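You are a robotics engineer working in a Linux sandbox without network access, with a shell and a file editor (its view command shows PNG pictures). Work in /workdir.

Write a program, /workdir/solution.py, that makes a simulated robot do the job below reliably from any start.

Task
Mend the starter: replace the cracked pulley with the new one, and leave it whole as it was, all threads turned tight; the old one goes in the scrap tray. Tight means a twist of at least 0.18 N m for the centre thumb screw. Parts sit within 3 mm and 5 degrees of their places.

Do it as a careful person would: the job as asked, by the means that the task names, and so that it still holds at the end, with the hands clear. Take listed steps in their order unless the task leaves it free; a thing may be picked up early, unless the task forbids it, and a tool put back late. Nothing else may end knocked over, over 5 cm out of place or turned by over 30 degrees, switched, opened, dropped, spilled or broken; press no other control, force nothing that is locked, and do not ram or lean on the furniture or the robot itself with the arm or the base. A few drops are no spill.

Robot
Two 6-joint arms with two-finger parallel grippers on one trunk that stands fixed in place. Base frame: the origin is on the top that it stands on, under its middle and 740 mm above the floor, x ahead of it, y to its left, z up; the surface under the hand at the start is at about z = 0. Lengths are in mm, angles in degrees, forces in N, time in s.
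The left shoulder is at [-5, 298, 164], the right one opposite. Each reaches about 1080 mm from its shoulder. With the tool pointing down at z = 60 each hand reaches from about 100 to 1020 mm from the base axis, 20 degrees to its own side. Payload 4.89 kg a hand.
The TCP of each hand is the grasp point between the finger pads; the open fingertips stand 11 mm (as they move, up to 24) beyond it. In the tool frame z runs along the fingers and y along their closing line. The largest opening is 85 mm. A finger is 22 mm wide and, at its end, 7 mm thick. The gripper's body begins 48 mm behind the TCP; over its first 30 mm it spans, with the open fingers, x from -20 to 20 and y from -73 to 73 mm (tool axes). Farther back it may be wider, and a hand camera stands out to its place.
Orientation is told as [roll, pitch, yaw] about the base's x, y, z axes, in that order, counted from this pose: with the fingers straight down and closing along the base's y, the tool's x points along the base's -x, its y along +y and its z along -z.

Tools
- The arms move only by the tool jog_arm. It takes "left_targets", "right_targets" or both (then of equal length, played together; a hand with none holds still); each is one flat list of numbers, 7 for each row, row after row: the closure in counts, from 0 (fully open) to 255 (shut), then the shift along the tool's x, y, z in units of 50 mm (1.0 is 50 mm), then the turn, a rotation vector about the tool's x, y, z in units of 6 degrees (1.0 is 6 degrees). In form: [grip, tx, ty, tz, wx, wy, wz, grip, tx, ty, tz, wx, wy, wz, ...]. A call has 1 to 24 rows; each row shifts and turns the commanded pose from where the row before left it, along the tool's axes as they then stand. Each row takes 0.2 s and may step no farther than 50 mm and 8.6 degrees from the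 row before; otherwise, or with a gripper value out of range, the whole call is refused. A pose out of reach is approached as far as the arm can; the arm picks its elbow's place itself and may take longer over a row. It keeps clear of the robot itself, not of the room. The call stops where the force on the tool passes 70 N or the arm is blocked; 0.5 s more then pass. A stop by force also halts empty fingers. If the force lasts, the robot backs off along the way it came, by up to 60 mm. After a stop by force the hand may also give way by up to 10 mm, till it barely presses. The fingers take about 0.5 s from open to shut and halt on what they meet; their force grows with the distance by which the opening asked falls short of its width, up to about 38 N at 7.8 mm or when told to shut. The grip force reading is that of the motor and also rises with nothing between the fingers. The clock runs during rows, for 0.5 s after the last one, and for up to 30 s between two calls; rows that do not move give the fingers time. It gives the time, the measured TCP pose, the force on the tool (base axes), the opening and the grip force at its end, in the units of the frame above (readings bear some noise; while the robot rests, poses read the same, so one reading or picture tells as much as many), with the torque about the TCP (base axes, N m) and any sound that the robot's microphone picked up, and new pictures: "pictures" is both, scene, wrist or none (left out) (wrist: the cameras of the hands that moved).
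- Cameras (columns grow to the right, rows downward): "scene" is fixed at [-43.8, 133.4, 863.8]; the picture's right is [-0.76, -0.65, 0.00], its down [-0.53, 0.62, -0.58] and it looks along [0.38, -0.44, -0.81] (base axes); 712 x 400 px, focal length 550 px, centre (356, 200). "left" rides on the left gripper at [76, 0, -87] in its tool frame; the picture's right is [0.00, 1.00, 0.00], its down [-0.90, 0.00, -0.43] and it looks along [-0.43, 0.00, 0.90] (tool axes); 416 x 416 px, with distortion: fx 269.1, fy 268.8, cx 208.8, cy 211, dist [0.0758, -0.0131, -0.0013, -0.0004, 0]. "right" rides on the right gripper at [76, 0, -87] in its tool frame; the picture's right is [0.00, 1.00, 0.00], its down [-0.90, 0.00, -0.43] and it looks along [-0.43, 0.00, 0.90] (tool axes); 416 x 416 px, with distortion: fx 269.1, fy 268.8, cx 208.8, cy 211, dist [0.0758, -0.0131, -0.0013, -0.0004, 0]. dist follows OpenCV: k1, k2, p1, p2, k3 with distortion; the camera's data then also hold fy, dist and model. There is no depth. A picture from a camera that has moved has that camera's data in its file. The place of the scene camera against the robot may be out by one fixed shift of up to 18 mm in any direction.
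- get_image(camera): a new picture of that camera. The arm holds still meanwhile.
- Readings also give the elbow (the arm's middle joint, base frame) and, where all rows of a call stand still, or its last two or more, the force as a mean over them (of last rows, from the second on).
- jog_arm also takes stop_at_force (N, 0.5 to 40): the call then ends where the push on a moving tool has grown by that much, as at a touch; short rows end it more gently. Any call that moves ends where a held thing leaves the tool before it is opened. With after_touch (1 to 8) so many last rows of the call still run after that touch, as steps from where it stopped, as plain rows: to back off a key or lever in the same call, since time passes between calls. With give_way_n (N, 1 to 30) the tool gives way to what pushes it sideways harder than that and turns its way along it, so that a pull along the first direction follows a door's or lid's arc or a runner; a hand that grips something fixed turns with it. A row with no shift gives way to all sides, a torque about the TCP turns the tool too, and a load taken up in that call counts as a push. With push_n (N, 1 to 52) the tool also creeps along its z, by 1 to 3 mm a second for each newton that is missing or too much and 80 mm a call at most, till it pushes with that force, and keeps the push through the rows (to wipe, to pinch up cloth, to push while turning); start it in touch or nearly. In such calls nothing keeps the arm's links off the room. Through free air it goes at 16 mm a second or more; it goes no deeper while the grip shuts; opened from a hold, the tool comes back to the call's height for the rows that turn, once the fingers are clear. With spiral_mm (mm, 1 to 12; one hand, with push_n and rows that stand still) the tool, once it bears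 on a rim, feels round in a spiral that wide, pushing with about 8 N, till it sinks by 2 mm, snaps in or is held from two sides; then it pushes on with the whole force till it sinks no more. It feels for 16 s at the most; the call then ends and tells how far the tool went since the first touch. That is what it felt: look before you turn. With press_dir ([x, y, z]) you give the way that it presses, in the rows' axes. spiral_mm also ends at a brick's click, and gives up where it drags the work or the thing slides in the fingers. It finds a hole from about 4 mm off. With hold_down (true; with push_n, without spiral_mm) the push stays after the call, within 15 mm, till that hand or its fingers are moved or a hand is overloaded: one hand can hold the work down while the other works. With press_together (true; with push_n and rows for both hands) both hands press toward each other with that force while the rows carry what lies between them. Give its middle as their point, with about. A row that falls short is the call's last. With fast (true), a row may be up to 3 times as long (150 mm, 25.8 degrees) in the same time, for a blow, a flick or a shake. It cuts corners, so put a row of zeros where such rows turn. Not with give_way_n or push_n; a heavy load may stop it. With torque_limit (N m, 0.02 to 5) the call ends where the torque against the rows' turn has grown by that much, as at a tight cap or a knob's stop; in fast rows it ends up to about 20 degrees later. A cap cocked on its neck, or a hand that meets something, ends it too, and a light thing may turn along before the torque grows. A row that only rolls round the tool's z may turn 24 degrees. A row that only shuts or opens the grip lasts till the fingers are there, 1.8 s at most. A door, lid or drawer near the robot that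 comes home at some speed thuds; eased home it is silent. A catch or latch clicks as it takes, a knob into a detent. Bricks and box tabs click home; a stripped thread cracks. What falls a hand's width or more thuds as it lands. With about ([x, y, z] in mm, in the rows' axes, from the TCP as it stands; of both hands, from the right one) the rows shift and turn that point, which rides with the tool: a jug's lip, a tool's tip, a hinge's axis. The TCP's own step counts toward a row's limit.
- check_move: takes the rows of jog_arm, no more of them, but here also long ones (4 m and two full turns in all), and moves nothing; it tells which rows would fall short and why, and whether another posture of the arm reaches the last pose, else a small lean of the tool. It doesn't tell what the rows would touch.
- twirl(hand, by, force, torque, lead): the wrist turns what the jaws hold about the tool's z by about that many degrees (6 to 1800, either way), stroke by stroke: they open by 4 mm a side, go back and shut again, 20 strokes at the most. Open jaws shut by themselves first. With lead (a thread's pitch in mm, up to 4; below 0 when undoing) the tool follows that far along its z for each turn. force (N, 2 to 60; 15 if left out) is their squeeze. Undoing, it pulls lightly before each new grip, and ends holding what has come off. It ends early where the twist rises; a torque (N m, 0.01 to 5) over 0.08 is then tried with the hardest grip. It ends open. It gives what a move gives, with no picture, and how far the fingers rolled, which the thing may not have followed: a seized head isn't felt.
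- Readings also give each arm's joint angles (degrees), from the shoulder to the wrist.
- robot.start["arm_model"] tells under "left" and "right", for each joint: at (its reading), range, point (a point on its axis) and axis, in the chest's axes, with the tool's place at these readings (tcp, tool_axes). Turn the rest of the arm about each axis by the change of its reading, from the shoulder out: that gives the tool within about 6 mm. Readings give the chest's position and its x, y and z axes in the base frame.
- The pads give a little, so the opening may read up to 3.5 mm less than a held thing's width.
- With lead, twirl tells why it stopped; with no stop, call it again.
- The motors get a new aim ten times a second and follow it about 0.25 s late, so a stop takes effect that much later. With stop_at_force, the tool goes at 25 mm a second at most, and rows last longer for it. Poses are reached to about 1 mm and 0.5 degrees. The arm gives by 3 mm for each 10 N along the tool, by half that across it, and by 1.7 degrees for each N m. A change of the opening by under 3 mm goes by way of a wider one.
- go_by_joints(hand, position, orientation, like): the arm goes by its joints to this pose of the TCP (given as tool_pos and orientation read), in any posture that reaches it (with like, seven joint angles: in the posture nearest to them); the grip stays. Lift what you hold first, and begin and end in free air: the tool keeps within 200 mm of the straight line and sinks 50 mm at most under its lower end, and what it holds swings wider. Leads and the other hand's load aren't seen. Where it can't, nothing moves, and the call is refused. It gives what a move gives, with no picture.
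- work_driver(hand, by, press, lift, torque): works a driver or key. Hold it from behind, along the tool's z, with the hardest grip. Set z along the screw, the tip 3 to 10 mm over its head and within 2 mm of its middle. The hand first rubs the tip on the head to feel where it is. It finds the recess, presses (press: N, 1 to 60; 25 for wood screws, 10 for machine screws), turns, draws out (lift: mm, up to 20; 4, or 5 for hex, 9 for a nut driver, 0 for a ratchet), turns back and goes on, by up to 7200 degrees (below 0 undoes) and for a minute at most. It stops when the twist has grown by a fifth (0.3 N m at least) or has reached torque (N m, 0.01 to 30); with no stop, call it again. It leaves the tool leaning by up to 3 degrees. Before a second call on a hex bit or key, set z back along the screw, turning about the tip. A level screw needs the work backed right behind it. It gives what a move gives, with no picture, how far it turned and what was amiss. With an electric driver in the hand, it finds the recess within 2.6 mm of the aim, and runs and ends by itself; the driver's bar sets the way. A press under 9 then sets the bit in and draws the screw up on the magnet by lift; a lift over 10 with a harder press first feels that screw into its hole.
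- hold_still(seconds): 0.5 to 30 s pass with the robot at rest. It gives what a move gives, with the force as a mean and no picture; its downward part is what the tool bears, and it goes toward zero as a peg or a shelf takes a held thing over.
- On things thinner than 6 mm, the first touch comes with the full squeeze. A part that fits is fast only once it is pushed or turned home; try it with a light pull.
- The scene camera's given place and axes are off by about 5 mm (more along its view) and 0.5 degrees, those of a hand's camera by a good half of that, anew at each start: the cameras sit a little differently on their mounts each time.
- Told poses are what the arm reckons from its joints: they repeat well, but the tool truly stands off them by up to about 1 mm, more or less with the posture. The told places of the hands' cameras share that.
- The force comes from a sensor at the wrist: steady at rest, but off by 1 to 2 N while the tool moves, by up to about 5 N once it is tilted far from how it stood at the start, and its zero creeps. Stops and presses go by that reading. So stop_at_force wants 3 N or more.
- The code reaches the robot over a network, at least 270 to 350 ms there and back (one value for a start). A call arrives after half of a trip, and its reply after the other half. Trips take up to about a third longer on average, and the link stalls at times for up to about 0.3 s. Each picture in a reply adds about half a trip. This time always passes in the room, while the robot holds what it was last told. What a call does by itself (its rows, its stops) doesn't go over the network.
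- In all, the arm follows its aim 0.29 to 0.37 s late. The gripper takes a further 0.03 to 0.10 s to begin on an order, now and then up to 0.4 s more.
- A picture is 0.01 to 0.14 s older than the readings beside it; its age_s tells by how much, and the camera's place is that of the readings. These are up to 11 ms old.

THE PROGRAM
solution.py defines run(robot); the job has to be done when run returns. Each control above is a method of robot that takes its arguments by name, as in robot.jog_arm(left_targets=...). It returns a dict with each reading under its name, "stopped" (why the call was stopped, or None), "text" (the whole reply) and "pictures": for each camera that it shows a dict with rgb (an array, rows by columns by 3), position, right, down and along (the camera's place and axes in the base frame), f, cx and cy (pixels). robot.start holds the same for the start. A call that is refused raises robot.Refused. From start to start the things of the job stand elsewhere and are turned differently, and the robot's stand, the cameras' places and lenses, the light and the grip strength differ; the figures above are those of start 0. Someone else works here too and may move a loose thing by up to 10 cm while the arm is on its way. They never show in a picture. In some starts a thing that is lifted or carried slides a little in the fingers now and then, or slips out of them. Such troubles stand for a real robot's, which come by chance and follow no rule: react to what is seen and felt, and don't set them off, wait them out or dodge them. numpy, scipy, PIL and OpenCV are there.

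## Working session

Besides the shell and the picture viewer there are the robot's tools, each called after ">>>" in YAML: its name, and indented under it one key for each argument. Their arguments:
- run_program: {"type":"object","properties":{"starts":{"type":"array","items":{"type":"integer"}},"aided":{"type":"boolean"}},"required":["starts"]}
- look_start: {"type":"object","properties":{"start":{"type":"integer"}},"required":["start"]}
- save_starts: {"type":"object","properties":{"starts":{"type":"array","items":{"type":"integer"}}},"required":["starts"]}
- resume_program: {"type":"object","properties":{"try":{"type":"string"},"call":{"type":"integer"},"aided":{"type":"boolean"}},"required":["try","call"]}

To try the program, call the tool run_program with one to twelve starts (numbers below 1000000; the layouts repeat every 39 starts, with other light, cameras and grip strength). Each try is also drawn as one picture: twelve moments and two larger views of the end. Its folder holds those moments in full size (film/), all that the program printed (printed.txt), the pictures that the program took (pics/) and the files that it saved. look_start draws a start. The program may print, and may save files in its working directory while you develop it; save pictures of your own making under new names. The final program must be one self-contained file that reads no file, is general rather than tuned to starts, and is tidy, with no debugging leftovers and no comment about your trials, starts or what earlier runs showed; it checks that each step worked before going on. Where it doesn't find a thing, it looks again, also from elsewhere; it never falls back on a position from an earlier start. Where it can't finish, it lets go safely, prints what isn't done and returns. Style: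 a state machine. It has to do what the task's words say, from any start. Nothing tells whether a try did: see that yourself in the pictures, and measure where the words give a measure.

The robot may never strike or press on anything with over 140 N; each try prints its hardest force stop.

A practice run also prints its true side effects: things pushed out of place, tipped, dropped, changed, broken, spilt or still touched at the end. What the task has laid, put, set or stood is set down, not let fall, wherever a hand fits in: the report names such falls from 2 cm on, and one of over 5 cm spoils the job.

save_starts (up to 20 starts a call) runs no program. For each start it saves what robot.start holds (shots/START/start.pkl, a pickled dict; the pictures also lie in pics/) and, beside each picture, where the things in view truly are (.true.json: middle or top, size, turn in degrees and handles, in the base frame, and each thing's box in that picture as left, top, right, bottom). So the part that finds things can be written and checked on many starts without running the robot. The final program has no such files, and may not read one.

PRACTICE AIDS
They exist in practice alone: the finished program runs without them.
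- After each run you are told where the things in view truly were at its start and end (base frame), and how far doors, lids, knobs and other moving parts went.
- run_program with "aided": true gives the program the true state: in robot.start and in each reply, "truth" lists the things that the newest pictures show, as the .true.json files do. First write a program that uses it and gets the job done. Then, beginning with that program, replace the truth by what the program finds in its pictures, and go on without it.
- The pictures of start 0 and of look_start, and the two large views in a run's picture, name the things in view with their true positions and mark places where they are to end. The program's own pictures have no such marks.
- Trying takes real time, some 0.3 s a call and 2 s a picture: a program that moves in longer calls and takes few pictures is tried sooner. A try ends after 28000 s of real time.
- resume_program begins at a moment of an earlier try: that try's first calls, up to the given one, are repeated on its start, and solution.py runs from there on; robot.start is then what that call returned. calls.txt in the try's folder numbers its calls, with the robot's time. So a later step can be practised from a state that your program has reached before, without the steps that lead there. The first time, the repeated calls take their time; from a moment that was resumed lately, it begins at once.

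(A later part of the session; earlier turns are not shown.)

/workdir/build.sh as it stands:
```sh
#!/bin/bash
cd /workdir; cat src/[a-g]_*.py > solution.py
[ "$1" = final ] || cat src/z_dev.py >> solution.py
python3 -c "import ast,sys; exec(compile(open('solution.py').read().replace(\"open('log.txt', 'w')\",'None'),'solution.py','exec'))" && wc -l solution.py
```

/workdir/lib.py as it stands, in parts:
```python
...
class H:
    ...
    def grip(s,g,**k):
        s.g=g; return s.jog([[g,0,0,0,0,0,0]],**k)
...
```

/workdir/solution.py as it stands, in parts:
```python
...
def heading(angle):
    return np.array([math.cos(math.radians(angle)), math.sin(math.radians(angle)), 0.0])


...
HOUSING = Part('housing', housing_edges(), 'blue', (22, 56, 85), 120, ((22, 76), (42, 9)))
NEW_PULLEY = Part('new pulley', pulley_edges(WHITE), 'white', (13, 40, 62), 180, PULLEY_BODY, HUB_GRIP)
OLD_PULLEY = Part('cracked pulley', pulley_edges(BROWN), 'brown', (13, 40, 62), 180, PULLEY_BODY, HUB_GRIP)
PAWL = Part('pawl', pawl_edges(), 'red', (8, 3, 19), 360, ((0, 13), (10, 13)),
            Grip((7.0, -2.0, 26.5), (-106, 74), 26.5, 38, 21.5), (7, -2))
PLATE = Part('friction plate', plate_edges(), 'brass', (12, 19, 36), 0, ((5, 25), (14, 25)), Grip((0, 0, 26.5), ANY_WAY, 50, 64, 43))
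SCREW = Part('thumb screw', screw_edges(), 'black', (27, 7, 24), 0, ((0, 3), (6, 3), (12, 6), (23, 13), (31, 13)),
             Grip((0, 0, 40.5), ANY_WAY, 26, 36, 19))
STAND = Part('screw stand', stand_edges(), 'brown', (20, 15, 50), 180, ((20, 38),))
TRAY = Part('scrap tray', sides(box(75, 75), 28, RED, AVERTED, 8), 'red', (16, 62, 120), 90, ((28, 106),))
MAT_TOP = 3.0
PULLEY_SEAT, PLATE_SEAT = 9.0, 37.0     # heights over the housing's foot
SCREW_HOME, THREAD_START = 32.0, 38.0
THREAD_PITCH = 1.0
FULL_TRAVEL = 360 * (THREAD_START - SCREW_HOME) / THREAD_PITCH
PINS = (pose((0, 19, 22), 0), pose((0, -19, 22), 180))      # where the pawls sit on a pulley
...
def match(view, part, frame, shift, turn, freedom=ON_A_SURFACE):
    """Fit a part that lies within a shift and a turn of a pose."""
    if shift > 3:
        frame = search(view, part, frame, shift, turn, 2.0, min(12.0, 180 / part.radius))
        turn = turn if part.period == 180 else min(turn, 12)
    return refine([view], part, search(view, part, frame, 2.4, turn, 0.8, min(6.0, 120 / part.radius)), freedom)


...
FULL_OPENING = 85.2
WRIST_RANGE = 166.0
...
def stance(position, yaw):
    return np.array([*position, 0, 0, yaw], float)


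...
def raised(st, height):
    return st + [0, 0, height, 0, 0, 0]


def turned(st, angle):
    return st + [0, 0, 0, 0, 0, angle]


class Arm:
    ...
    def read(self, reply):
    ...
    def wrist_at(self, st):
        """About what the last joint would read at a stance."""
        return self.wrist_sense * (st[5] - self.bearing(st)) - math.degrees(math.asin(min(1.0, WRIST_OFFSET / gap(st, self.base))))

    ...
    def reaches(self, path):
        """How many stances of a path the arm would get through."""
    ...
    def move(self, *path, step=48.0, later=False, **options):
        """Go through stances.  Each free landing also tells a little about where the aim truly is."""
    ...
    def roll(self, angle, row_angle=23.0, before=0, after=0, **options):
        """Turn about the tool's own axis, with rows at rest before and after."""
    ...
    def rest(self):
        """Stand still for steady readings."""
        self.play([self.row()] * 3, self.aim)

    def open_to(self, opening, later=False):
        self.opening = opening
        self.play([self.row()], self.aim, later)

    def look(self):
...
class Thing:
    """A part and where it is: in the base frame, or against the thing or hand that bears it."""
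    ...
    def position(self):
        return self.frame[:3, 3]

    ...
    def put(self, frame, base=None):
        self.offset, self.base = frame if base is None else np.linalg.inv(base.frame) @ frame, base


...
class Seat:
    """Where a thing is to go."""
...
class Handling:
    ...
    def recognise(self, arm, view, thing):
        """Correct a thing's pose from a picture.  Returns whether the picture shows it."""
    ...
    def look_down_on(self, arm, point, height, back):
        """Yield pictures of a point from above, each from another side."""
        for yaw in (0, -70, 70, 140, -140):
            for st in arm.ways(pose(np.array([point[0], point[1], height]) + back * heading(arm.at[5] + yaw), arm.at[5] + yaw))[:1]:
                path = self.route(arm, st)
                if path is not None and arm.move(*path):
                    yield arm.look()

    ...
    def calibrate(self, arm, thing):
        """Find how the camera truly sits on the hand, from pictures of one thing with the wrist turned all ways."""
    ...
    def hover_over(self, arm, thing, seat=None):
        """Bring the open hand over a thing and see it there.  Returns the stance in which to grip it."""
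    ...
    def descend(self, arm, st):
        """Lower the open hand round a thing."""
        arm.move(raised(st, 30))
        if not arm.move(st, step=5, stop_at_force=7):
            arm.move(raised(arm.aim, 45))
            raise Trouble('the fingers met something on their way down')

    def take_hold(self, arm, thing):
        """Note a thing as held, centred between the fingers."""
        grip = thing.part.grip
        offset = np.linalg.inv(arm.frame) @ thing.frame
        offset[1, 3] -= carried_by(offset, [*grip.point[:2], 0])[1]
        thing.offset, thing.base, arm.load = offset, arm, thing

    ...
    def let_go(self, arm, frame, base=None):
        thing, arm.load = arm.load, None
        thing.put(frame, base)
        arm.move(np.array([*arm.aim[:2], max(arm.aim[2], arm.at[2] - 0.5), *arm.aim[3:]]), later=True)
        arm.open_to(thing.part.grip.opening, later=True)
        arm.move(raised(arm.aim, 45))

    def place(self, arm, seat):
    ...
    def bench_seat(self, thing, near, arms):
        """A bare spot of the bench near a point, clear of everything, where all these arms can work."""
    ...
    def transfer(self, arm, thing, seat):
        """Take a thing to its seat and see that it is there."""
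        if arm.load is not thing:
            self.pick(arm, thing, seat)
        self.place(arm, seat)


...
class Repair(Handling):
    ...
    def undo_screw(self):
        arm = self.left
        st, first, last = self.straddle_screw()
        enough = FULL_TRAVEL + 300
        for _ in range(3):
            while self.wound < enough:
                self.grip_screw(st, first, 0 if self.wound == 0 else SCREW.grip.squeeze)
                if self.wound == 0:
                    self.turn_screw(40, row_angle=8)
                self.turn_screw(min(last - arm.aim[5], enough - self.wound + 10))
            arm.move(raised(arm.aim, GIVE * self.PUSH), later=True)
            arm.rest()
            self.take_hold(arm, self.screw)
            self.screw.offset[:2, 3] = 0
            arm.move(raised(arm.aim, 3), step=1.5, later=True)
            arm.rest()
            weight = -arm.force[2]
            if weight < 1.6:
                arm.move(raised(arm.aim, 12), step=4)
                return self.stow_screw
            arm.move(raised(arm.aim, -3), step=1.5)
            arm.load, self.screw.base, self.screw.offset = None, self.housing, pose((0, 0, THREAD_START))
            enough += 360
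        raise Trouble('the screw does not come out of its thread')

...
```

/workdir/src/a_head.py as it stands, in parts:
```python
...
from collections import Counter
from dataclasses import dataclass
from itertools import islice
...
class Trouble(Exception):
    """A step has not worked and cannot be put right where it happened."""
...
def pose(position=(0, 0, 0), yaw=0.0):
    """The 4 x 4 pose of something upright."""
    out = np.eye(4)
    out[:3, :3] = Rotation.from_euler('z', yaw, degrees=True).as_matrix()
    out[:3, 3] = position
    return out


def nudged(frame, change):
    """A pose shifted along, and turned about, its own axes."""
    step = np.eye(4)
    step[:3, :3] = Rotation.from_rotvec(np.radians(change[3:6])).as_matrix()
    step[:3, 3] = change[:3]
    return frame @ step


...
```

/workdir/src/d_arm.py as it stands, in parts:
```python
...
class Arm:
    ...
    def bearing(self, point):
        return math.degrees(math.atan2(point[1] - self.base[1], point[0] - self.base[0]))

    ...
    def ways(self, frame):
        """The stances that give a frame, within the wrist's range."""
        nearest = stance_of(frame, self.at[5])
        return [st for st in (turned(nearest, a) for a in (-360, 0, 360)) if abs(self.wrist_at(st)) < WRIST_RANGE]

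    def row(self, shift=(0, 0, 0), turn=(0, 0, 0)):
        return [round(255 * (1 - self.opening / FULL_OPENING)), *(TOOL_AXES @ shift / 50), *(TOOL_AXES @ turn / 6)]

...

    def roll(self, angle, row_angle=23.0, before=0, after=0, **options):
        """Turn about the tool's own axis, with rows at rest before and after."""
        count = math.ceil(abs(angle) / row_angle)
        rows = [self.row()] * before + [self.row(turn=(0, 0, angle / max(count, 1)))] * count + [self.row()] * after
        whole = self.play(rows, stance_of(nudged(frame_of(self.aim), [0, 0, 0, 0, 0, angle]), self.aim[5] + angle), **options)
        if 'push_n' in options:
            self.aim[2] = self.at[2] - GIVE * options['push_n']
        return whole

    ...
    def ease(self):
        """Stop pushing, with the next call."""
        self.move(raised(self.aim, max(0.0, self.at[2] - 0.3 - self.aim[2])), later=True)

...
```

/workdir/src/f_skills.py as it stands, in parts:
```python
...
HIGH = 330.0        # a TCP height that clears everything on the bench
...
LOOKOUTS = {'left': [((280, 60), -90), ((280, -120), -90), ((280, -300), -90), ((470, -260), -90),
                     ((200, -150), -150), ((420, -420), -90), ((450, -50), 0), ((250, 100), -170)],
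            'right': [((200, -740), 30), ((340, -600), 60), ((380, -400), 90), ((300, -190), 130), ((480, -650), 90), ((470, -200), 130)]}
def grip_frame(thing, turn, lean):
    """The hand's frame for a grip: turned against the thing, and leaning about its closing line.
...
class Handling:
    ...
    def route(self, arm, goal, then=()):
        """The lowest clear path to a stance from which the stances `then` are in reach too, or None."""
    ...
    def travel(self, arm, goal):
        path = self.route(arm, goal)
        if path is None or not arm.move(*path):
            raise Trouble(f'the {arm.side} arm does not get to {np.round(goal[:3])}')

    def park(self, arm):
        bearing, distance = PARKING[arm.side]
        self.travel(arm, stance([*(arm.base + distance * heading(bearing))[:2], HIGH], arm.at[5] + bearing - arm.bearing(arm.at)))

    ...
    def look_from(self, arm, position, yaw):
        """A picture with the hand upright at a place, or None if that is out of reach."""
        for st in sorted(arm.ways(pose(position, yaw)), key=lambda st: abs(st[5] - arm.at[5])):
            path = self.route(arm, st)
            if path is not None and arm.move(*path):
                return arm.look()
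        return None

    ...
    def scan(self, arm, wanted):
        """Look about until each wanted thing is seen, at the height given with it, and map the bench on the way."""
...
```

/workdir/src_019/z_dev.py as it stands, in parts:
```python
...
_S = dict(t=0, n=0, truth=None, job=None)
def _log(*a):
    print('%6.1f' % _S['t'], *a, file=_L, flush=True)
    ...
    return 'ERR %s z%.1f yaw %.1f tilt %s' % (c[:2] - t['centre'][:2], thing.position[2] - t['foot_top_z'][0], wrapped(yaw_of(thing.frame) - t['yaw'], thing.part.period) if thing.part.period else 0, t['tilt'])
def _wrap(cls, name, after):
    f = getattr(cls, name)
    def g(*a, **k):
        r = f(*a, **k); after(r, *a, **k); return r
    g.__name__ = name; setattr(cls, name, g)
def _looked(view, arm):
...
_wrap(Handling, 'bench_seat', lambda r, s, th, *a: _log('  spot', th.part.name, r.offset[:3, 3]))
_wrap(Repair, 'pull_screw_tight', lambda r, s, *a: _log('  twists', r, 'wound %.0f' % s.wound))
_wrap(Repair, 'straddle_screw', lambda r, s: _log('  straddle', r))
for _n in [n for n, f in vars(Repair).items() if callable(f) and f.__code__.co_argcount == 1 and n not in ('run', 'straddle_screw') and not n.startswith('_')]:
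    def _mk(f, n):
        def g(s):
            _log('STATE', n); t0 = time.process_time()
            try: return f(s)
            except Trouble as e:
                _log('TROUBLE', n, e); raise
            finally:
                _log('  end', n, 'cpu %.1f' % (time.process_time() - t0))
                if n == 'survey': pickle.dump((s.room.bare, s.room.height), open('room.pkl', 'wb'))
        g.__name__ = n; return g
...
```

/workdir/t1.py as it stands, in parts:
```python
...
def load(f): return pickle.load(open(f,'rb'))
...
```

```bash
cd /workdir && cat > src/g_job.py <<'E'
# ---------------------------------------------------------------- the job

class Repair(Handling):
    """The job as a state machine.  Each state returns the next one, and may be entered again after trouble."""
    TRIES = 6                       # for each state
    PUSH, HARD_PUSH = 7.0, 13.0     # on the screw while turning it, so that the loose housing stays put
    TIGHT, TIGHT_AIM = 0.2, 0.245

    def __init__(self, robot):
        super().__init__(robot)
        self.housing, self.new, self.stand, self.tray = Thing(HOUSING), Thing(NEW_PULLEY), Thing(STAND), Thing(TRAY)
        self.old = Thing(OLD_PULLEY, pose((0, 0, PULLEY_SEAT)), self.housing)
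        self.plate = Thing(PLATE, pose((0, 0, PLATE_SEAT)), self.housing)
        self.screw = Thing(SCREW, pose((0, 0, SCREW_HOME)), self.housing)
        self.pawls = [Thing(PAWL, pin, self.old) for pin in PINS]
        self.pulley_seat = Seat(self.housing, pose((0, 0, PULLEY_SEAT)), 180, 33)
        self.pawl_seats = [Seat(self.new, nudged(pin, [0, 0, 0, 0, 0, 2]), 360, 10) for pin in PINS]
        self.plate_seat = Seat(self.housing, pose((0, 0, PLATE_SEAT)), 0, 5)
        self.thread_seat = Seat(self.housing, pose((0, 0, THREAD_START)), 0, 6)
        self.stand_seat = Seat(self.stand, pose((0, 0, 8)), 0, 12)
        self.tray_seat = Seat(self.tray, pose((0, 0, 4)), 0, play=20)
        self.wound = 0.0        # how far the screw has been turned in the present direction
        self.tightened = False

    def run(self):
        state, troubles = self.park_right_arm, Counter()
        while state is not None:
            try:
                state = state()
            except Trouble as trouble:
                print(f'{state.__name__}: {trouble}')
                troubles[state] += 1
                if troubles[state] == self.TRIES:
                    self.give_up()
                    return

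    def give_up(self):
        """Set down what is held, lift the hands clear and tell what is left to do."""
        for arm in (self.left, self.right):
            with suppress(Trouble):
                if arm.load is not None:
                    self.place(arm, self.resting_place(arm, arm.load))
            with suppress(Trouble):
                if arm.load is not None:
                    arm.move(raised(arm.aim, -arm.load.position[2] - 3), step=4, stop_at_force=5)
                    self.let_go(arm, arm.load.frame)
                arm.ease()
                arm.open_to(max(arm.opening, min(FULL_OPENING, arm.width + 10)), later=True)
                arm.move(raised(arm.aim, max(0.0, 150 - arm.aim[2])))
        done = {'fitting the new pulley': self.new.base is self.housing,
                'fitting the pawls': all(pawl.base is self.new for pawl in self.pawls),
                'closing the starter and tightening its screw': self.tightened,
                'putting the old pulley in the scrap tray': self.old.base is self.tray}
        print('Not done: ' + '; '.join(step for step in done if not done[step]))

    def resting_place(self, arm, thing):
        return self.stand_seat if thing is self.screw else super().resting_place(arm, thing)

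    # ---- getting ready

    def park_right_arm(self):
        self.park(self.right)
        return self.survey

    def survey(self):
        self.scan(self.left, {self.housing: MAT_TOP, self.new: 0, self.stand: 0})
        self.things += [self.old, self.plate, self.screw, *self.pawls]
        return self.calibrate_left

    def calibrate_left(self):
        self.calibrate(self.left, self.housing)
        return self.undo_screw

    # ---- turning the screw

    def straddle_screw(self):
        """Bring the open fingers round the screw's head.  Returns that stance and the yaws between which it can turn."""
        arm = self.left
        st = self.hover_over(arm, self.screw)
        st = stance([*self.screw.position[:2], grip_frame(self.screw, 0, 0)[2, 3] + THREAD_START - self.screw.offset[2, 3]], st[5])
        self.descend(arm, st)
        limits = []
        for sense in (-1, 1):
            sweep = [s for s in (turned(st, sense * a) for a in range(12, 290, 12)) if abs(arm.wrist_at(s)) < WRIST_RANGE]
            limits.append(st[5] + sense * max(0, 12 * arm.reaches(sweep) - 4))
        if limits[1] - limits[0] < 50:
            self.leave_screw()
            raise Trouble('there is no room to turn the screw')
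        return st, limits[0], limits[1]

    def leave_screw(self):
        self.left.ease()
        self.left.open_to(SCREW.grip.opening, later=True)
        self.left.move(raised(self.left.aim, HOVER))

    def grip_screw(self, st, yaw, squeeze):
        """Let go of the screw's head, turn the wrist to a yaw and grip the head anew."""
        arm = self.left
        if arm.opening < SCREW.grip.width:
            arm.ease()
            arm.open_to(SCREW.grip.opening, later=True)
        arm.roll(yaw - arm.aim[5], later=True)
        arm.move(stance(st[:3], yaw), later=True)
        arm.open_to(squeeze)
        if abs(arm.width - SCREW.grip.width) > 2.5:
            self.leave_screw()
            raise Trouble('the fingers did not close on the screw')

    def turn_screw(self, angle, push=PUSH, **options):
        """Turn the gripped screw (above 0 undoes), pushing on it.  Returns whether the turn ran to its end."""
        yaw = self.left.at[5]
        whole = self.left.roll(angle, before=2, push_n=push, **options)
        turn = self.left.at[5] - yaw
        self.wound += abs(turn)
        self.screw.offset[2, 3] = np.clip(self.screw.offset[2, 3] + THREAD_PITCH * turn / 360, SCREW_HOME, THREAD_START)
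        return whole

    def run_screw_in(self, st, first, last):
        """Turn the screw in, briskly at first, until it begins to bear."""
        arm = self.left
        while self.wound < FULL_TRAVEL + 1200:
            self.grip_screw(st, first, SCREW.grip.squeeze)
            brisk = min(first - last, FULL_TRAVEL - 330 - self.wound)
            if brisk > 10 and not self.turn_screw(-brisk, torque_limit=0.12):
                return
            if arm.aim[5] > last + 10 and not self.turn_screw(last - arm.aim[5], row_angle=7, torque_limit=0.09):
                return
        self.leave_screw()
        raise Trouble('the screw does not get tight')

    def pull_screw_tight(self, st, first, last):
        """Turn the screw on by small steps with the hardest grip.  Returns the greatest twist that it took."""
        arm = self.left
        self.grip_screw(st, first, 0)
        zero, twists = arm.twist, [0.0]
        while arm.aim[5] > last + 5 and twists[-1] < self.TIGHT_AIM and sum(twist > 0.15 for twist in twists) < 6:
            self.turn_screw(-5, self.HARD_PUSH, after=4)
            twists.append(arm.twist - np.clip(zero, -0.01, 0.04))
            if len(twists) > 6 and max(twists) < 0.07:
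                break
        return max(twists)

    # ---- taking the starter apart

    def undo_screw(self):
        arm = self.left
        st, first, last = self.straddle_screw()
        enough = max(FULL_TRAVEL + 300, self.wound + 100)
        for _ in range(3):
            while self.wound < enough:
                self.grip_screw(st, first, 0 if self.wound == 0 else SCREW.grip.squeeze)
                if self.wound == 0:
                    self.turn_screw(40, self.HARD_PUSH, row_angle=8)
                self.turn_screw(min(last - arm.aim[5], enough - self.wound + 10))
            arm.ease()
            arm.rest()
            self.take_hold(arm, self.screw)
            self.screw.offset[:2, 3] = 0
            arm.move(raised(arm.aim, 3), step=1.5, later=True)
            arm.rest()
            if -arm.force[2] < 1.6:
                return self.stow_screw
            arm.move(raised(arm.aim, -3), step=1.5)
            arm.load, self.screw.base, self.screw.offset = None, self.housing, pose((0, 0, THREAD_START))
            enough += 360
        self.leave_screw()
        raise Trouble('the screw does not come out of its thread')

    def stow_screw(self):
        self.transfer(self.left, self.screw, self.stand_seat)
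        return self.remove_plate

    def remove_plate(self):
        self.transfer(self.left, self.plate, self.bench_seat(self.plate, self.housing.position, [self.left]))
        return self.read_pulley

    def read_pulley(self):
        """The lugs look alike every third of a turn; the pawls on the old pulley tell which way the shaft's wings lie."""
        for view in self.look_down_on(self.left, self.housing.position, 120, 55):
            if self.recognise(self.left, view, self.housing):
                scores = {}
                for turn in (0, 120, 240):
                    pulley = nudged(self.housing.frame, [0, 0, PULLEY_SEAT, 0, 0, turn])
                    scores[turn] = min(match(view, PAWL, pulley @ pin, 2, 10).quality for pin in PINS)
                turn = max(scores, key=scores.get)
                if scores[turn] > 0.6:
                    self.housing.put(nudged(self.housing.frame, [0, 0, 0, 0, 0, turn]))
                    return self.remove_pulley
        raise Trouble('the pawls on the old pulley are not to be seen')

    def remove_pulley(self):
        self.transfer(self.left, self.old, self.bench_seat(self.old, self.housing.position, [self.left, self.right]))
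        return self.fit_pulley

    # ---- putting it together

    def fit_pulley(self):
        self.transfer(self.left, self.new, self.pulley_seat)
        return self.fit_pawls

    def fit_pawls(self):
        for pawl, seat in zip(self.pawls, self.pawl_seats):
            self.transfer(self.left, pawl, seat)
        return self.fit_plate

    def fit_plate(self):
        self.transfer(self.left, self.plate, self.plate_seat)
        return self.start_screw

    def start_screw(self):
        self.transfer(self.left, self.screw, self.thread_seat)
        self.wound = 0.0
        return self.tighten_screw

    def tighten_screw(self):
        st, last, first = self.straddle_screw()
        twist = 0.0
        while twist < 0.07:
            self.run_screw_in(st, first, last)
            twist = self.pull_screw_tight(st, first, last)
        self.leave_screw()
        if twist < self.TIGHT:
            raise Trouble(f'the screw took a twist of only {twist:.2f} N m')
        self.tightened = True
        self.recognise(self.left, self.left.look(), self.screw)
        return self.park_left_arm

    # ---- clearing up

    def park_left_arm(self):
        self.park(self.left)
        return self.find_tray

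    def find_tray(self):
        self.scan(self.right, {self.tray: 0})
        return self.calibrate_right

    def calibrate_right(self):
        self.calibrate(self.right, self.old)
        return self.scrap_pulley

    def scrap_pulley(self):
        self.transfer(self.right, self.old, self.tray_seat)
        self.right.move(raised(self.right.aim, 100))
        print('The starter is mended, and the old pulley is in the scrap tray.')
        return None


def run(robot):
    Repair(robot).run()
E
python - <<'E'
p='/workdir/src/a_head.py'; s=open(p).read()
s=s.replace("from dataclasses","from contextlib import suppress\nfrom dataclasses")
open(p,'w').write(s)
p='/workdir/src/z_dev.py'; s=open(p).read()
s=s.replace('''def _wrap(cls, name, after):
    f = getattr(cls, name)
    def g(*a, **k):
        r = f(*a, **k); after(r, *a, **k); return r
    g.__name__ = name; setattr(cls, name, g)''','''def _wrap(cls, name, after):
    f = getattr(cls, name); static = isinstance(cls.__dict__[name], staticmethod)
    def g(*a, **k):
        r = f(*a, **k); after(r, *([None] if static else []), *a, **k); return r
    g.__name__ = name; setattr(cls, name, staticmethod(g) if static else g)''')
s=s.replace('''_wrap(Repair, 'pull_screw_tight', lambda r, s, *a: _log('  twists', r, 'wound %.0f' % s.wound))''','''_wrap(Repair, 'turn_screw', lambda r, s, a, *b, **k: a == -5 and _S.setdefault('tw', []).append(s.left.twist))
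_wrap(Repair, 'pull_screw_tight', lambda r, s, *a: _log('  twists %.2f' % r, _S.pop('tw', []), 'wound %.0f' % s.wound))
_wrap(Handling, 'choose_grip', lambda r, s, arm, th, seat: _log('  NOTE' if r[1] else '  grip', th.part.name, 'turn', r[0], 'lean', r[1], r[2]))''')
s=s.replace("not in ('run', 'straddle_screw')","not in ('run', 'straddle_screw', 'leave_screw')")
s=s.replace("if n == 'survey'","if n in ('survey', 'find_tray')")
open(p,'w').write(s)
E
./build.sh && python -m pyflakes solution.py 2>/dev/null | head; python -c "
import ast;ast.parse(open('/workdir/solution.py').read())"
```

```text
1480 solution.py
```

```bash
cd /workdir && python - <<'E'
p='/workdir/src/d_arm.py'; s=open(p).read()
s=s.replace('''    def roll(self''','''    def follow(self, path):
        """Go along a route without cutting the corners after its first rise and before its last descent."""
        for stretch in (path[:1], path[1:-1]):
            self.move(*stretch, later=True)
            self.waiting.append(self.row())
        return self.move(path[-1])

    def roll(self''')
open(p,'w').write(s)
p='/workdir/src/f_skills.py'; s=open(p).read()
s=s.replace("not arm.move(*path)","not arm.follow(path)").replace("and arm.move(*path)","and arm.follow(path)")
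open(p,'w').write(s)
p='/workdir/src/g_job.py'; s=open(p).read()
s=s.replace('''< 1.6:
''','''< 1.6:
                arm.move(raised(arm.aim, 12), step=4)
''')
open(p,'w').write(s)
E
./build.sh; cat > dry.py <<'E'
"""dry run of the first states with a stub robot, for syntax and routing"""
import pickle,sys,os,time
os.makedirs('/tmp/dry',exist_ok=True); os.chdir('/tmp/dry')
src=open('/workdir/solution.py').read().split('# ================= development')[0]
exec(src)
np.set_printoptions(suppress=True,precision=1,linewidth=200)
class R:
    class Refused(Exception): pass
    def check_move(s,**k): return {'text':'ok'}
for s in (0,1,2):
    r=R(); r.start=pickle.load(open(f'/workdir/shots/{s}/start.pkl','rb'))
    j=Repair(r); a=j.right; t=time.time()
    g=stance([*(a.base+520*heading(-150))[:2],HIGH],a.at[5]-150-a.bearing(a.at))
    p=j.route(a,g); print(s,time.time()-t,np.array(p)[:,[0,1,2,5]].tolist().__len__())
    a.aim=a.at=g
    for pt,yaw in LOOKOUTS['right']:
        for st in a.ways(pose([*pt,HIGH],yaw)):
            p=j.route(a,st); print('  ',pt,st[5],'wrist %.0f'%a.wrist_at(st),p and len(p))
E
python dry.py
```

```text
1488 solution.py
0 0.016177654266357422 3
   (200, -740) 30.000000000000014 wrist -119 3
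   (340, -600) 59.99999999999996 wrist -116 8
   (380, -400) 89.99999999999996 wrist -111 10
   (300, -190) 130.0 wrist -110 12
   (480, -650) 89.99999999999996 wrist -135 3
   (470, -200) 130.0 wrist -119 11
1 0.031182527542114258 9
   (200, -740) 30.0 wrist -119 3
   (340, -600) 60.0 wrist -116 8
   (380, -400) 90.0 wrist -111 10
   (300, -190) 130.0 wrist -110 12
   (480, -650) 90.0 wrist -135 3
   (470, -200) 130.0 wrist -119 11
2 0.01725482940673828 3
   (200, -740) 29.999999999999986 wrist -119 3
   (340, -600) 59.999999999999986 wrist -116 8
   (380, -400) 89.99999999999999 wrist -111 10
   (300, -190) 130.0 wrist -110 12
   (480, -650) 89.99999999999999 wrist -135 3
   (470, -200) 130.0 wrist -119 11
```

>>> run_program:
  starts: [0,1,2,9,10,16,20,5]
  aided: true

```text
start 0: the program ran to its end; ended at 691 s after 402 calls; force stops 0; side effects: none; picture: runs/021_start0/film.png
truly, at the start (base frame, mm): recoil starter housing middle [256.0, -400.0, 24.0], turned -75.0 degrees; new pulley middle [173.0, -210.0, 16.0], turned -164.0 degrees; starter pawl middle [247.0, -395.0, 39.0], turned 105.0 degrees; friction plate middle [266.0, -397.0, 47.0], turned -75.0 degrees; centre thumb screw middle [266.0, -397.0, 50.0], turned -75.0 degrees; cracked pulley middle [266.0, -397.0, 28.0], turned -75.0 degrees; scrap top [260.0, -590.0, 4.0], turned -90.0 degrees; case thumb nut middle [379.0, 25.0, 8.0], turned -90.0 degrees; scrap tray middle [260.0, -590.0, 14.0], turned -90.0 degrees; case thumb nut middle [317.0, 25.0, 8.0], turned -90.0 degrees; gear case cover middle [362.0, 177.0, 22.0], turned -90.0 degrees; screw stand middle [345.0, -180.0, 10.0], turned -90.0 degrees; case thumb nut middle [255.0, 25.0, 8.0], turned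 -90.0 degrees; throttle lockout lever middle [117.0, -1136.0, 10.0], turned -84.0 degrees
truly, at the end (base frame, mm): recoil starter housing middle [256.0, -398.0, 24.0], turned -76.0 degrees; new pulley middle [265.0, -396.0, 28.0], turned 105.0 degrees; starter pawl middle [247.0, -393.0, 39.0], turned 107.0 degrees; friction plate middle [266.0, -396.0, 47.0], turned 32.0 degrees; centre thumb screw middle [266.0, -396.0, 50.0], turned -170.0 degrees; cracked pulley middle [259.0, -590.0, 20.0], turned -75.0 degrees; scrap top [260.0, -590.0, 4.0], turned -90.0 degrees; leaflet middle [577.0, 450.0, 133.0], turned -90.0 degrees; gear case cover middle [362.0, 177.0, 22.0], turned -90.0 degrees; scrap tray middle [260.0, -590.0, 14.0], turned -90.0 degrees; case thumb nut middle [379.0, 25.0, 8.0], turned -90.0 degrees; case thumb nut middle [317.0, 25.0, 8.0], turned -90.0 degrees
scrap_pulley: the cracked pulley is not to be seen
scrap_pulley: the cracked pulley is not to be seen
scrap_pulley: the cracked pulley is not to be seen
scrap_pulley: the cracked pulley is not to be seen
scrap_pulley: the cracked pulley is not to be seen
scrap_pulley: the cracked pulley is not to be seen
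Not done:

start 1: the program ran to its end; ended at 763 s after 435 calls; force stops 0; side effects: none; picture: runs/021_start1/film.png
truly, at the start (base frame, mm): recoil starter housing middle [305.0, -370.0, 24.0], turned -90.0 degrees; new pulley middle [199.0, -144.0, 16.0], turned -171.0 degrees; starter pawl middle [333.0, -377.0, 39.0], turned -90.0 degrees; starter pawl middle [297.0, -363.0, 39.0], turned 90.0 degrees; friction plate middle [315.0, -370.0, 47.0], turned -90.0 degrees; centre thumb screw middle [315.0, -370.0, 50.0], turned -90.0 degrees; cracked pulley middle [315.0, -370.0, 28.0], turned -90.0 degrees; scrap top [310.0, -590.0, 4.0], turned -90.0 degrees; leaflet middle [572.0, -360.0, 133.0], turned -89.0 degrees; scrap tray middle [310.0, -590.0, 14.0], turned -90.0 degrees; case thumb nut middle [367.0, 25.0, 8.0], turned -90.0 degrees; case thumb nut middle [429.0, 25.0, 8.0], turned -90.0 degrees; screw stand middle [395.0, -180.0, 10.0], turned -90.0 degrees; case thumb nut middle [305.0, 25.0, 8.0], turned -90.0 degrees; grease stopper middle [305.0, 135.0, 17.0], turned -90.0 degrees; gear case cover middle [412.0, 177.0, 22.0], turned -90.0 degrees
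truly, at the end (base frame, mm): recoil starter housing middle [306.0, -369.0, 24.0], turned -90.0 degrees; new pulley middle [316.0, -369.0, 28.0], turned -90.0 degrees; starter pawl middle [334.0, -376.0, 39.0], turned -87.0 degrees; friction plate middle [315.0, -369.0, 47.0], turned -90.0 degrees; centre thumb screw middle [316.0, -369.0, 50.0], turned 174.0 degrees; cracked pulley middle [310.0, -591.0, 20.0], turned -89.0 degrees; scrap top [310.0, -590.0, 4.0], turned -90.0 degrees; scrap tray middle [310.0, -590.0, 14.0], turned -90.0 degrees; gear case cover middle [412.0, 177.0, 22.0], turned -90.0 degrees; pin block middle [305.0, 190.0, 7.0], turned -90.0 degrees; case thumb nut middle [429.0, 25.0, 8.0], turned -90.0 degrees; leaflet middle [572.0, -360.0, 133.0], turned -89.0 degrees; case thumb nut middle [367.0, 25.0, 8.0], turned -90.0 degrees; case thumb nut middle [305.0, 25.0, 8.0], turned -90.0 degrees
start_screw: the thumb screw does not stay where it was seen
scrap_pulley: the cracked pulley is not to be seen
scrap_pulley: the cracked pulley is not to be seen
scrap_pulley: the cracked pulley is not to be seen
scrap_pulley: the cracked pulley is not to be seen
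scrap_pulley: the cracked pulley is not to be seen
scrap_pulley: the cracked pulley is not to be seen
Not done:

start 2: the program ran to its end; ended at 841 s after 470 calls; force stops 0; side effects: none; picture: runs/021_start2/film.png
truly, at the start (base frame, mm): recoil starter housing middle [205.0, -420.0, 24.0], turned -90.0 degrees; new pulley middle [167.0, -213.0, 16.0], turned -118.0 degrees; starter pawl middle [233.0, -427.0, 39.0], turned -90.0 degrees; friction plate middle [215.0, -420.0, 47.0], turned -90.0 degrees; centre thumb screw middle [215.0, -420.0, 50.0], turned -90.0 degrees; cracked pulley middle [215.0, -420.0, 28.0], turned -90.0 degrees; scrap top [210.0, -640.0, 4.0], turned -90.0 degrees; scrap tray middle [210.0, -640.0, 14.0], turned -90.0 degrees; throttle lockout lever middle [68.0, -1186.0, 10.0], turned -84.0 degrees; upper handle shell middle [223.0, -1218.0, 7.0], turned -86.0 degrees
truly, at the end (base frame, mm): recoil starter housing middle [203.0, -421.0, 24.0], turned -90.0 degrees; new pulley middle [213.0, -421.0, 28.0], turned -90.0 degrees; starter pawl middle [195.0, -415.0, 39.0], turned 92.0 degrees; starter pawl middle [231.0, -428.0, 39.0], turned -88.0 degrees; friction plate middle [213.0, -421.0, 47.0], turned -144.0 degrees; centre thumb screw middle [213.0, -421.0, 50.0], turned 169.0 degrees; cracked pulley middle [210.0, -642.0, 20.0], turned -90.0 degrees; scrap top [210.0, -640.0, 4.0], turned -90.0 degrees; leaflet middle [527.0, 400.0, 133.0], turned -90.0 degrees; scrap tray middle [210.0, -640.0, 14.0], turned -90.0 degrees
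scrap_pulley: the cracked pulley is not to be seen
scrap_pulley: the cracked pulley is not to be seen
scrap_pulley: the cracked pulley is not to be seen
scrap_pulley: the cracked pulley is not to be seen
scrap_pulley: the cracked pulley is not to be seen
scrap_pulley: the cracked pulley is not to be seen
Not done:

start 9: the program ran to its end; ended at 848 s after 518 calls; force stops 0; side effects: none; picture: runs/021_start9/film.png
truly, at the start (base frame, mm): recoil starter housing middle [205.0, -420.0, 24.0], turned -90.0 degrees; new pulley middle [159.0, -187.0, 16.0], turned -110.0 degrees; starter pawl middle [197.0, -413.0, 39.0], turned 90.0 degrees; friction plate middle [215.0, -420.0, 47.0], turned -90.0 degrees; centre thumb screw middle [215.0, -420.0, 50.0], turned -90.0 degrees; cracked pulley middle [215.0, -420.0, 28.0], turned -90.0 degrees; scrap top [210.0, -640.0, 4.0], turned -90.0 degrees; case thumb nut middle [329.0, -25.0, 8.0], turned -90.0 degrees; screw stand middle [295.0, -230.0, 10.0], turned -90.0 degrees; gear case cover middle [312.0, 127.0, 22.0], turned -90.0 degrees; leaflet middle [465.0, -377.0, 133.0], turned -86.0 degrees; scrap tray middle [210.0, -640.0, 14.0], turned -90.0 degrees
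truly, at the end (base frame, mm): recoil starter housing middle [205.0, -420.0, 24.0], turned -91.0 degrees; new pulley middle [215.0, -420.0, 28.0], turned -91.0 degrees; starter pawl middle [197.0, -412.0, 39.0], turned 92.0 degrees; starter pawl middle [232.0, -427.0, 39.0], turned -89.0 degrees; friction plate middle [215.0, -420.0, 47.0], turned 130.0 degrees; centre thumb screw middle [215.0, -420.0, 50.0], turned -132.0 degrees; cracked pulley middle [209.0, -641.0, 20.0], turned -90.0 degrees; scrap top [210.0, -640.0, 4.0], turned -90.0 degrees; leaflet middle [527.0, 400.0, 133.0], turned -90.0 degrees; scrap tray middle [210.0, -640.0, 14.0], turned -90.0 degrees
start_screw: the thumb screw does not stay where it was seen
start_screw: the thumb screw does not stay where it was seen
scrap_pulley: the cracked pulley is not to be seen
scrap_pulley: the cracked pulley is not to be seen
scrap_pulley: the cracked pulley is not to be seen
scrap_pulley: the cracked pulley is not to be seen
scrap_pulley: the cracked pulley is not to be seen
scrap_pulley: the cracked pulley is not to be seen
Not done:

start 10: the program ran to its end; ended at 787 s after 455 calls; force stops 0; side effects: none; picture: runs/021_start10/film.png
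truly, at the start (base frame, mm): recoil starter housing middle [205.0, -420.0, 24.0], turned -90.0 degrees; new pulley middle [29.0, -268.0, 16.0], turned 74.0 degrees; friction plate middle [215.0, -420.0, 47.0], turned -90.0 degrees; centre thumb screw middle [215.0, -420.0, 50.0], turned -90.0 degrees; cracked pulley middle [215.0, -420.0, 28.0], turned -90.0 degrees; scrap top [210.0, -640.0, 4.0], turned -90.0 degrees; case thumb nut middle [329.0, -25.0, 8.0], turned -90.0 degrees; case thumb nut middle [267.0, -25.0, 8.0], turned -90.0 degrees; gear case cover middle [312.0, 127.0, 22.0], turned -90.0 degrees; screw stand middle [295.0, -230.0, 10.0], turned -90.0 degrees; scrap tray middle [210.0, -640.0, 14.0], turned -90.0 degrees; throttle lockout lever middle [68.0, -1186.0, 10.0], turned -84.0 degrees; upper handle shell middle [223.0, -1218.0, 7.0], turned -86.0 degrees; pin block middle [205.0, 140.0, 7.0], turned -90.0 degrees; leaflet middle [438.0, -405.0, 133.0], turned -91.0 degrees
truly, at the end (base frame, mm): recoil starter housing middle [204.0, -418.0, 24.0], turned -90.0 degrees; new pulley middle [214.0, -417.0, 28.0], turned -90.0 degrees; starter pawl middle [231.0, -424.0, 39.0], turned -89.0 degrees; starter pawl middle [196.0, -411.0, 39.0], turned 92.0 degrees; friction plate middle [214.0, -418.0, 47.0], turned -63.0 degrees; centre thumb screw middle [214.0, -418.0, 50.0], turned 167.0 degrees; cracked pulley middle [209.0, -641.0, 20.0], turned -90.0 degrees; scrap top [210.0, -640.0, 4.0], turned -90.0 degrees; leaflet middle [527.0, 400.0, 133.0], turned -90.0 degrees; scrap tray middle [210.0, -640.0, 14.0], turned -90.0 degrees
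undo_screw: there is no room to turn the screw
scrap_pulley: the cracked pulley is not to be seen
scrap_pulley: the cracked pulley is not to be seen
scrap_pulley: the cracked pulley is not to be seen
scrap_pulley: the cracked pulley is not to be seen
scrap_pulley: the cracked pulley is not to be seen
scrap_pulley: the cracked pulley is not to be seen
Not done:

start 16: the program ran to its end; ended at 482 s after 371 calls; force stops 0; side effects: none; picture: runs/021_start16/film.png
truly, at the start (base frame, mm): recoil starter housing middle [262.0, -284.0, 24.0], turned -83.0 degrees; new pulley middle [197.0, -118.0, 16.0], turned 89.0 degrees; starter pawl middle [253.0, -278.0, 39.0], turned 97.0 degrees; friction plate middle [272.0, -282.0, 47.0], turned -83.0 degrees; centre thumb screw middle [272.0, -282.0, 50.0], turned -83.0 degrees; cracked pulley middle [272.0, -282.0, 28.0], turned -83.0 degrees; screw stand middle [345.0, -80.0, 10.0], turned -90.0 degrees; case thumb nut middle [379.0, 125.0, 8.0], turned -90.0 degrees; case thumb nut middle [317.0, 125.0, 8.0], turned -90.0 degrees; case thumb nut middle [255.0, 125.0, 8.0], turned -90.0 degrees; leaflet middle [530.0, -389.0, 133.0], turned -76.0 degrees; upper handle shell middle [273.0, -1068.0, 7.0], turned -86.0 degrees; scrap tray middle [260.0, -490.0, 14.0], turned -90.0 degrees; throttle lockout lever middle [118.0, -1036.0, 10.0], turned -84.0 degrees; gear case cover middle [362.0, 277.0, 22.0], turned -90.0 degrees
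truly, at the end (base frame, mm): recoil starter housing middle [261.0, -283.0, 24.0], turned -83.0 degrees; new pulley middle [271.0, -282.0, 28.0], turned 97.0 degrees; starter pawl middle [253.0, -278.0, 39.0], turned 99.0 degrees; friction plate middle [270.0, -282.0, 47.0], turned -98.0 degrees; centre thumb screw middle [345.0, -80.0, 24.0], turned -140.0 degrees; cracked pulley middle [250.0, 6.0, 16.0], turned -90.0 degrees; scrap top [260.0, -490.0, 4.0], turned -90.0 degrees; screw stand middle [345.0, -80.0, 10.0], turned -90.0 degrees; case thumb nut middle [379.0, 125.0, 8.0], turned -90.0 degrees; case thumb nut middle [317.0, 125.0, 8.0], turned -90.0 degrees; case thumb nut middle [255.0, 125.0, 8.0], turned -90.0 degrees; leaflet middle [530.0, -389.0, 133.0], turned -76.0 degrees; gear case cover middle [362.0, 277.0, 22.0], turned -90.0 degrees; scrap tray middle [260.0, -490.0, 14.0], turned -90.0 degrees
start_screw: the thumb screw does not stay where it was seen
start_screw: the thumb screw does not stay where it was seen
start_screw: the thumb screw does not stay where it was seen
start_screw: the thumb screw does not stay where it was seen
start_screw: the thumb screw does not stay where it was seen
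start_screw: the thumb screw does not stay where it was seen
Not done: closing the starter and tightening its screw; putting the old pulley in the scrap tray

start 20: the program ran to its end; ended at 719 s after 403 calls; force stops 0; side effects: none; picture: runs/021_start20/film.png
truly, at the start (base frame, mm): recoil starter housing middle [305.0, -220.0, 24.0], turned -90.0 degrees; new pulley middle [276.0, 59.0, 16.0], turned 142.0 degrees; starter pawl middle [332.0, -227.0, 39.0], turned -90.0 degrees; starter pawl middle [297.0, -213.0, 39.0], turned 90.0 degrees; friction plate middle [315.0, -220.0, 47.0], turned -90.0 degrees; centre thumb screw middle [315.0, -220.0, 50.0], turned -90.0 degrees; cracked pulley middle [315.0, -220.0, 28.0], turned -90.0 degrees; scrap top [310.0, -440.0, 4.0], turned -90.0 degrees; screw stand middle [395.0, -30.0, 10.0], turned -90.0 degrees; scrap tray middle [310.0, -440.0, 14.0], turned -90.0 degrees; case thumb nut middle [429.0, 175.0, 8.0], turned -90.0 degrees; leaflet middle [606.0, -335.0, 133.0], turned -83.0 degrees
truly, at the end (base frame, mm): recoil starter housing middle [305.0, -221.0, 24.0], turned -90.0 degrees; new pulley middle [316.0, -221.0, 28.0], turned 90.0 degrees; starter pawl middle [298.0, -214.0, 39.0], turned 93.0 degrees; friction plate middle [316.0, -221.0, 47.0], turned -91.0 degrees; centre thumb screw middle [315.0, -221.0, 50.0], turned 177.0 degrees; cracked pulley middle [311.0, -440.0, 20.0], turned -90.0 degrees; scrap top [310.0, -440.0, 4.0], turned -90.0 degrees; gear case cover middle [412.0, 327.0, 22.0], turned -90.0 degrees; case thumb nut middle [429.0, 175.0, 8.0], turned -90.0 degrees; case thumb nut middle [367.0, 175.0, 8.0], turned -90.0 degrees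; pin block middle [305.0, 340.0, 7.0], turned -90.0 degrees; case thumb nut middle [305.0, 175.0, 8.0], turned -90.0 degrees; throttle lockout lever middle [167.0, -986.0, 10.0], turned -84.0 degrees; leaflet middle [627.0, 600.0, 133.0], turned -90.0 degrees; screw stand middle [395.0, -30.0, 10.0], turned -90.0 degrees; upper handle shell middle [323.0, -1019.0, 7.0], turned -86.0 degrees
scrap_pulley: the cracked pulley is not to be seen
scrap_pulley: the cracked pulley is not to be seen
scrap_pulley: the cracked pulley is not to be seen
scrap_pulley: the cracked pulley is not to be seen
scrap_pulley: the cracked pulley is not to be seen
scrap_pulley: the cracked pulley is not to be seen
Not done:

start 5: the program ran to its end; ended at 688 s after 426 calls; force stops 0; side effects: none; picture: runs/021_start5/film.png
truly, at the start (base frame, mm): recoil starter housing middle [305.0, -270.0, 24.0], turned -90.0 degrees; starter pawl middle [332.0, -277.0, 39.0], turned -90.0 degrees; friction plate middle [315.0, -270.0, 47.0], turned -90.0 degrees; centre thumb screw middle [315.0, -270.0, 50.0], turned -90.0 degrees; cracked pulley middle [315.0, -270.0, 28.0], turned -90.0 degrees; scrap top [310.0, -490.0, 4.0], turned -90.0 degrees; screw stand middle [395.0, -80.0, 10.0], turned -90.0 degrees; scrap tray middle [310.0, -490.0, 14.0], turned -90.0 degrees; leaflet middle [556.0, -388.0, 133.0], turned -96.0 degrees; case thumb nut middle [429.0, 125.0, 8.0], turned -90.0 degrees; case thumb nut middle [367.0, 125.0, 8.0], turned -90.0 degrees; case thumb nut middle [305.0, 125.0, 8.0], turned -90.0 degrees; grease stopper middle [305.0, 235.0, 17.0], turned -90.0 degrees; gear case cover middle [412.0, 277.0, 22.0], turned -90.0 degrees
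truly, at the end (base frame, mm): recoil starter housing middle [305.0, -269.0, 24.0], turned -91.0 degrees; new pulley middle [315.0, -269.0, 28.0], turned 89.0 degrees; starter pawl middle [298.0, -263.0, 39.0], turned 92.0 degrees; friction plate middle [316.0, -268.0, 47.0], turned 8.0 degrees; centre thumb screw middle [315.0, -269.0, 50.0], turned -179.0 degrees; cracked pulley middle [310.0, -490.0, 20.0], turned -89.0 degrees; scrap top [310.0, -490.0, 4.0], turned -90.0 degrees; pin block middle [305.0, 290.0, 7.0], turned -90.0 degrees; leaflet middle [627.0, 550.0, 133.0], turned -90.0 degrees; scrap tray middle [310.0, -490.0, 14.0], turned -90.0 degrees; throttle lockout lever middle [167.0, -1036.0, 10.0], turned -84.0 degrees; gear case base middle [369.0, 552.0, 31.0], turned -90.0 degrees
scrap_pulley: the cracked pulley is not to be seen
scrap_pulley: the cracked pulley is not to be seen
scrap_pulley: the cracked pulley is not to be seen
scrap_pulley: the cracked pulley is not to be seen
scrap_pulley: the cracked pulley is not to be seen
scrap_pulley: the cracked pulley is not to be seen
Not done:
```

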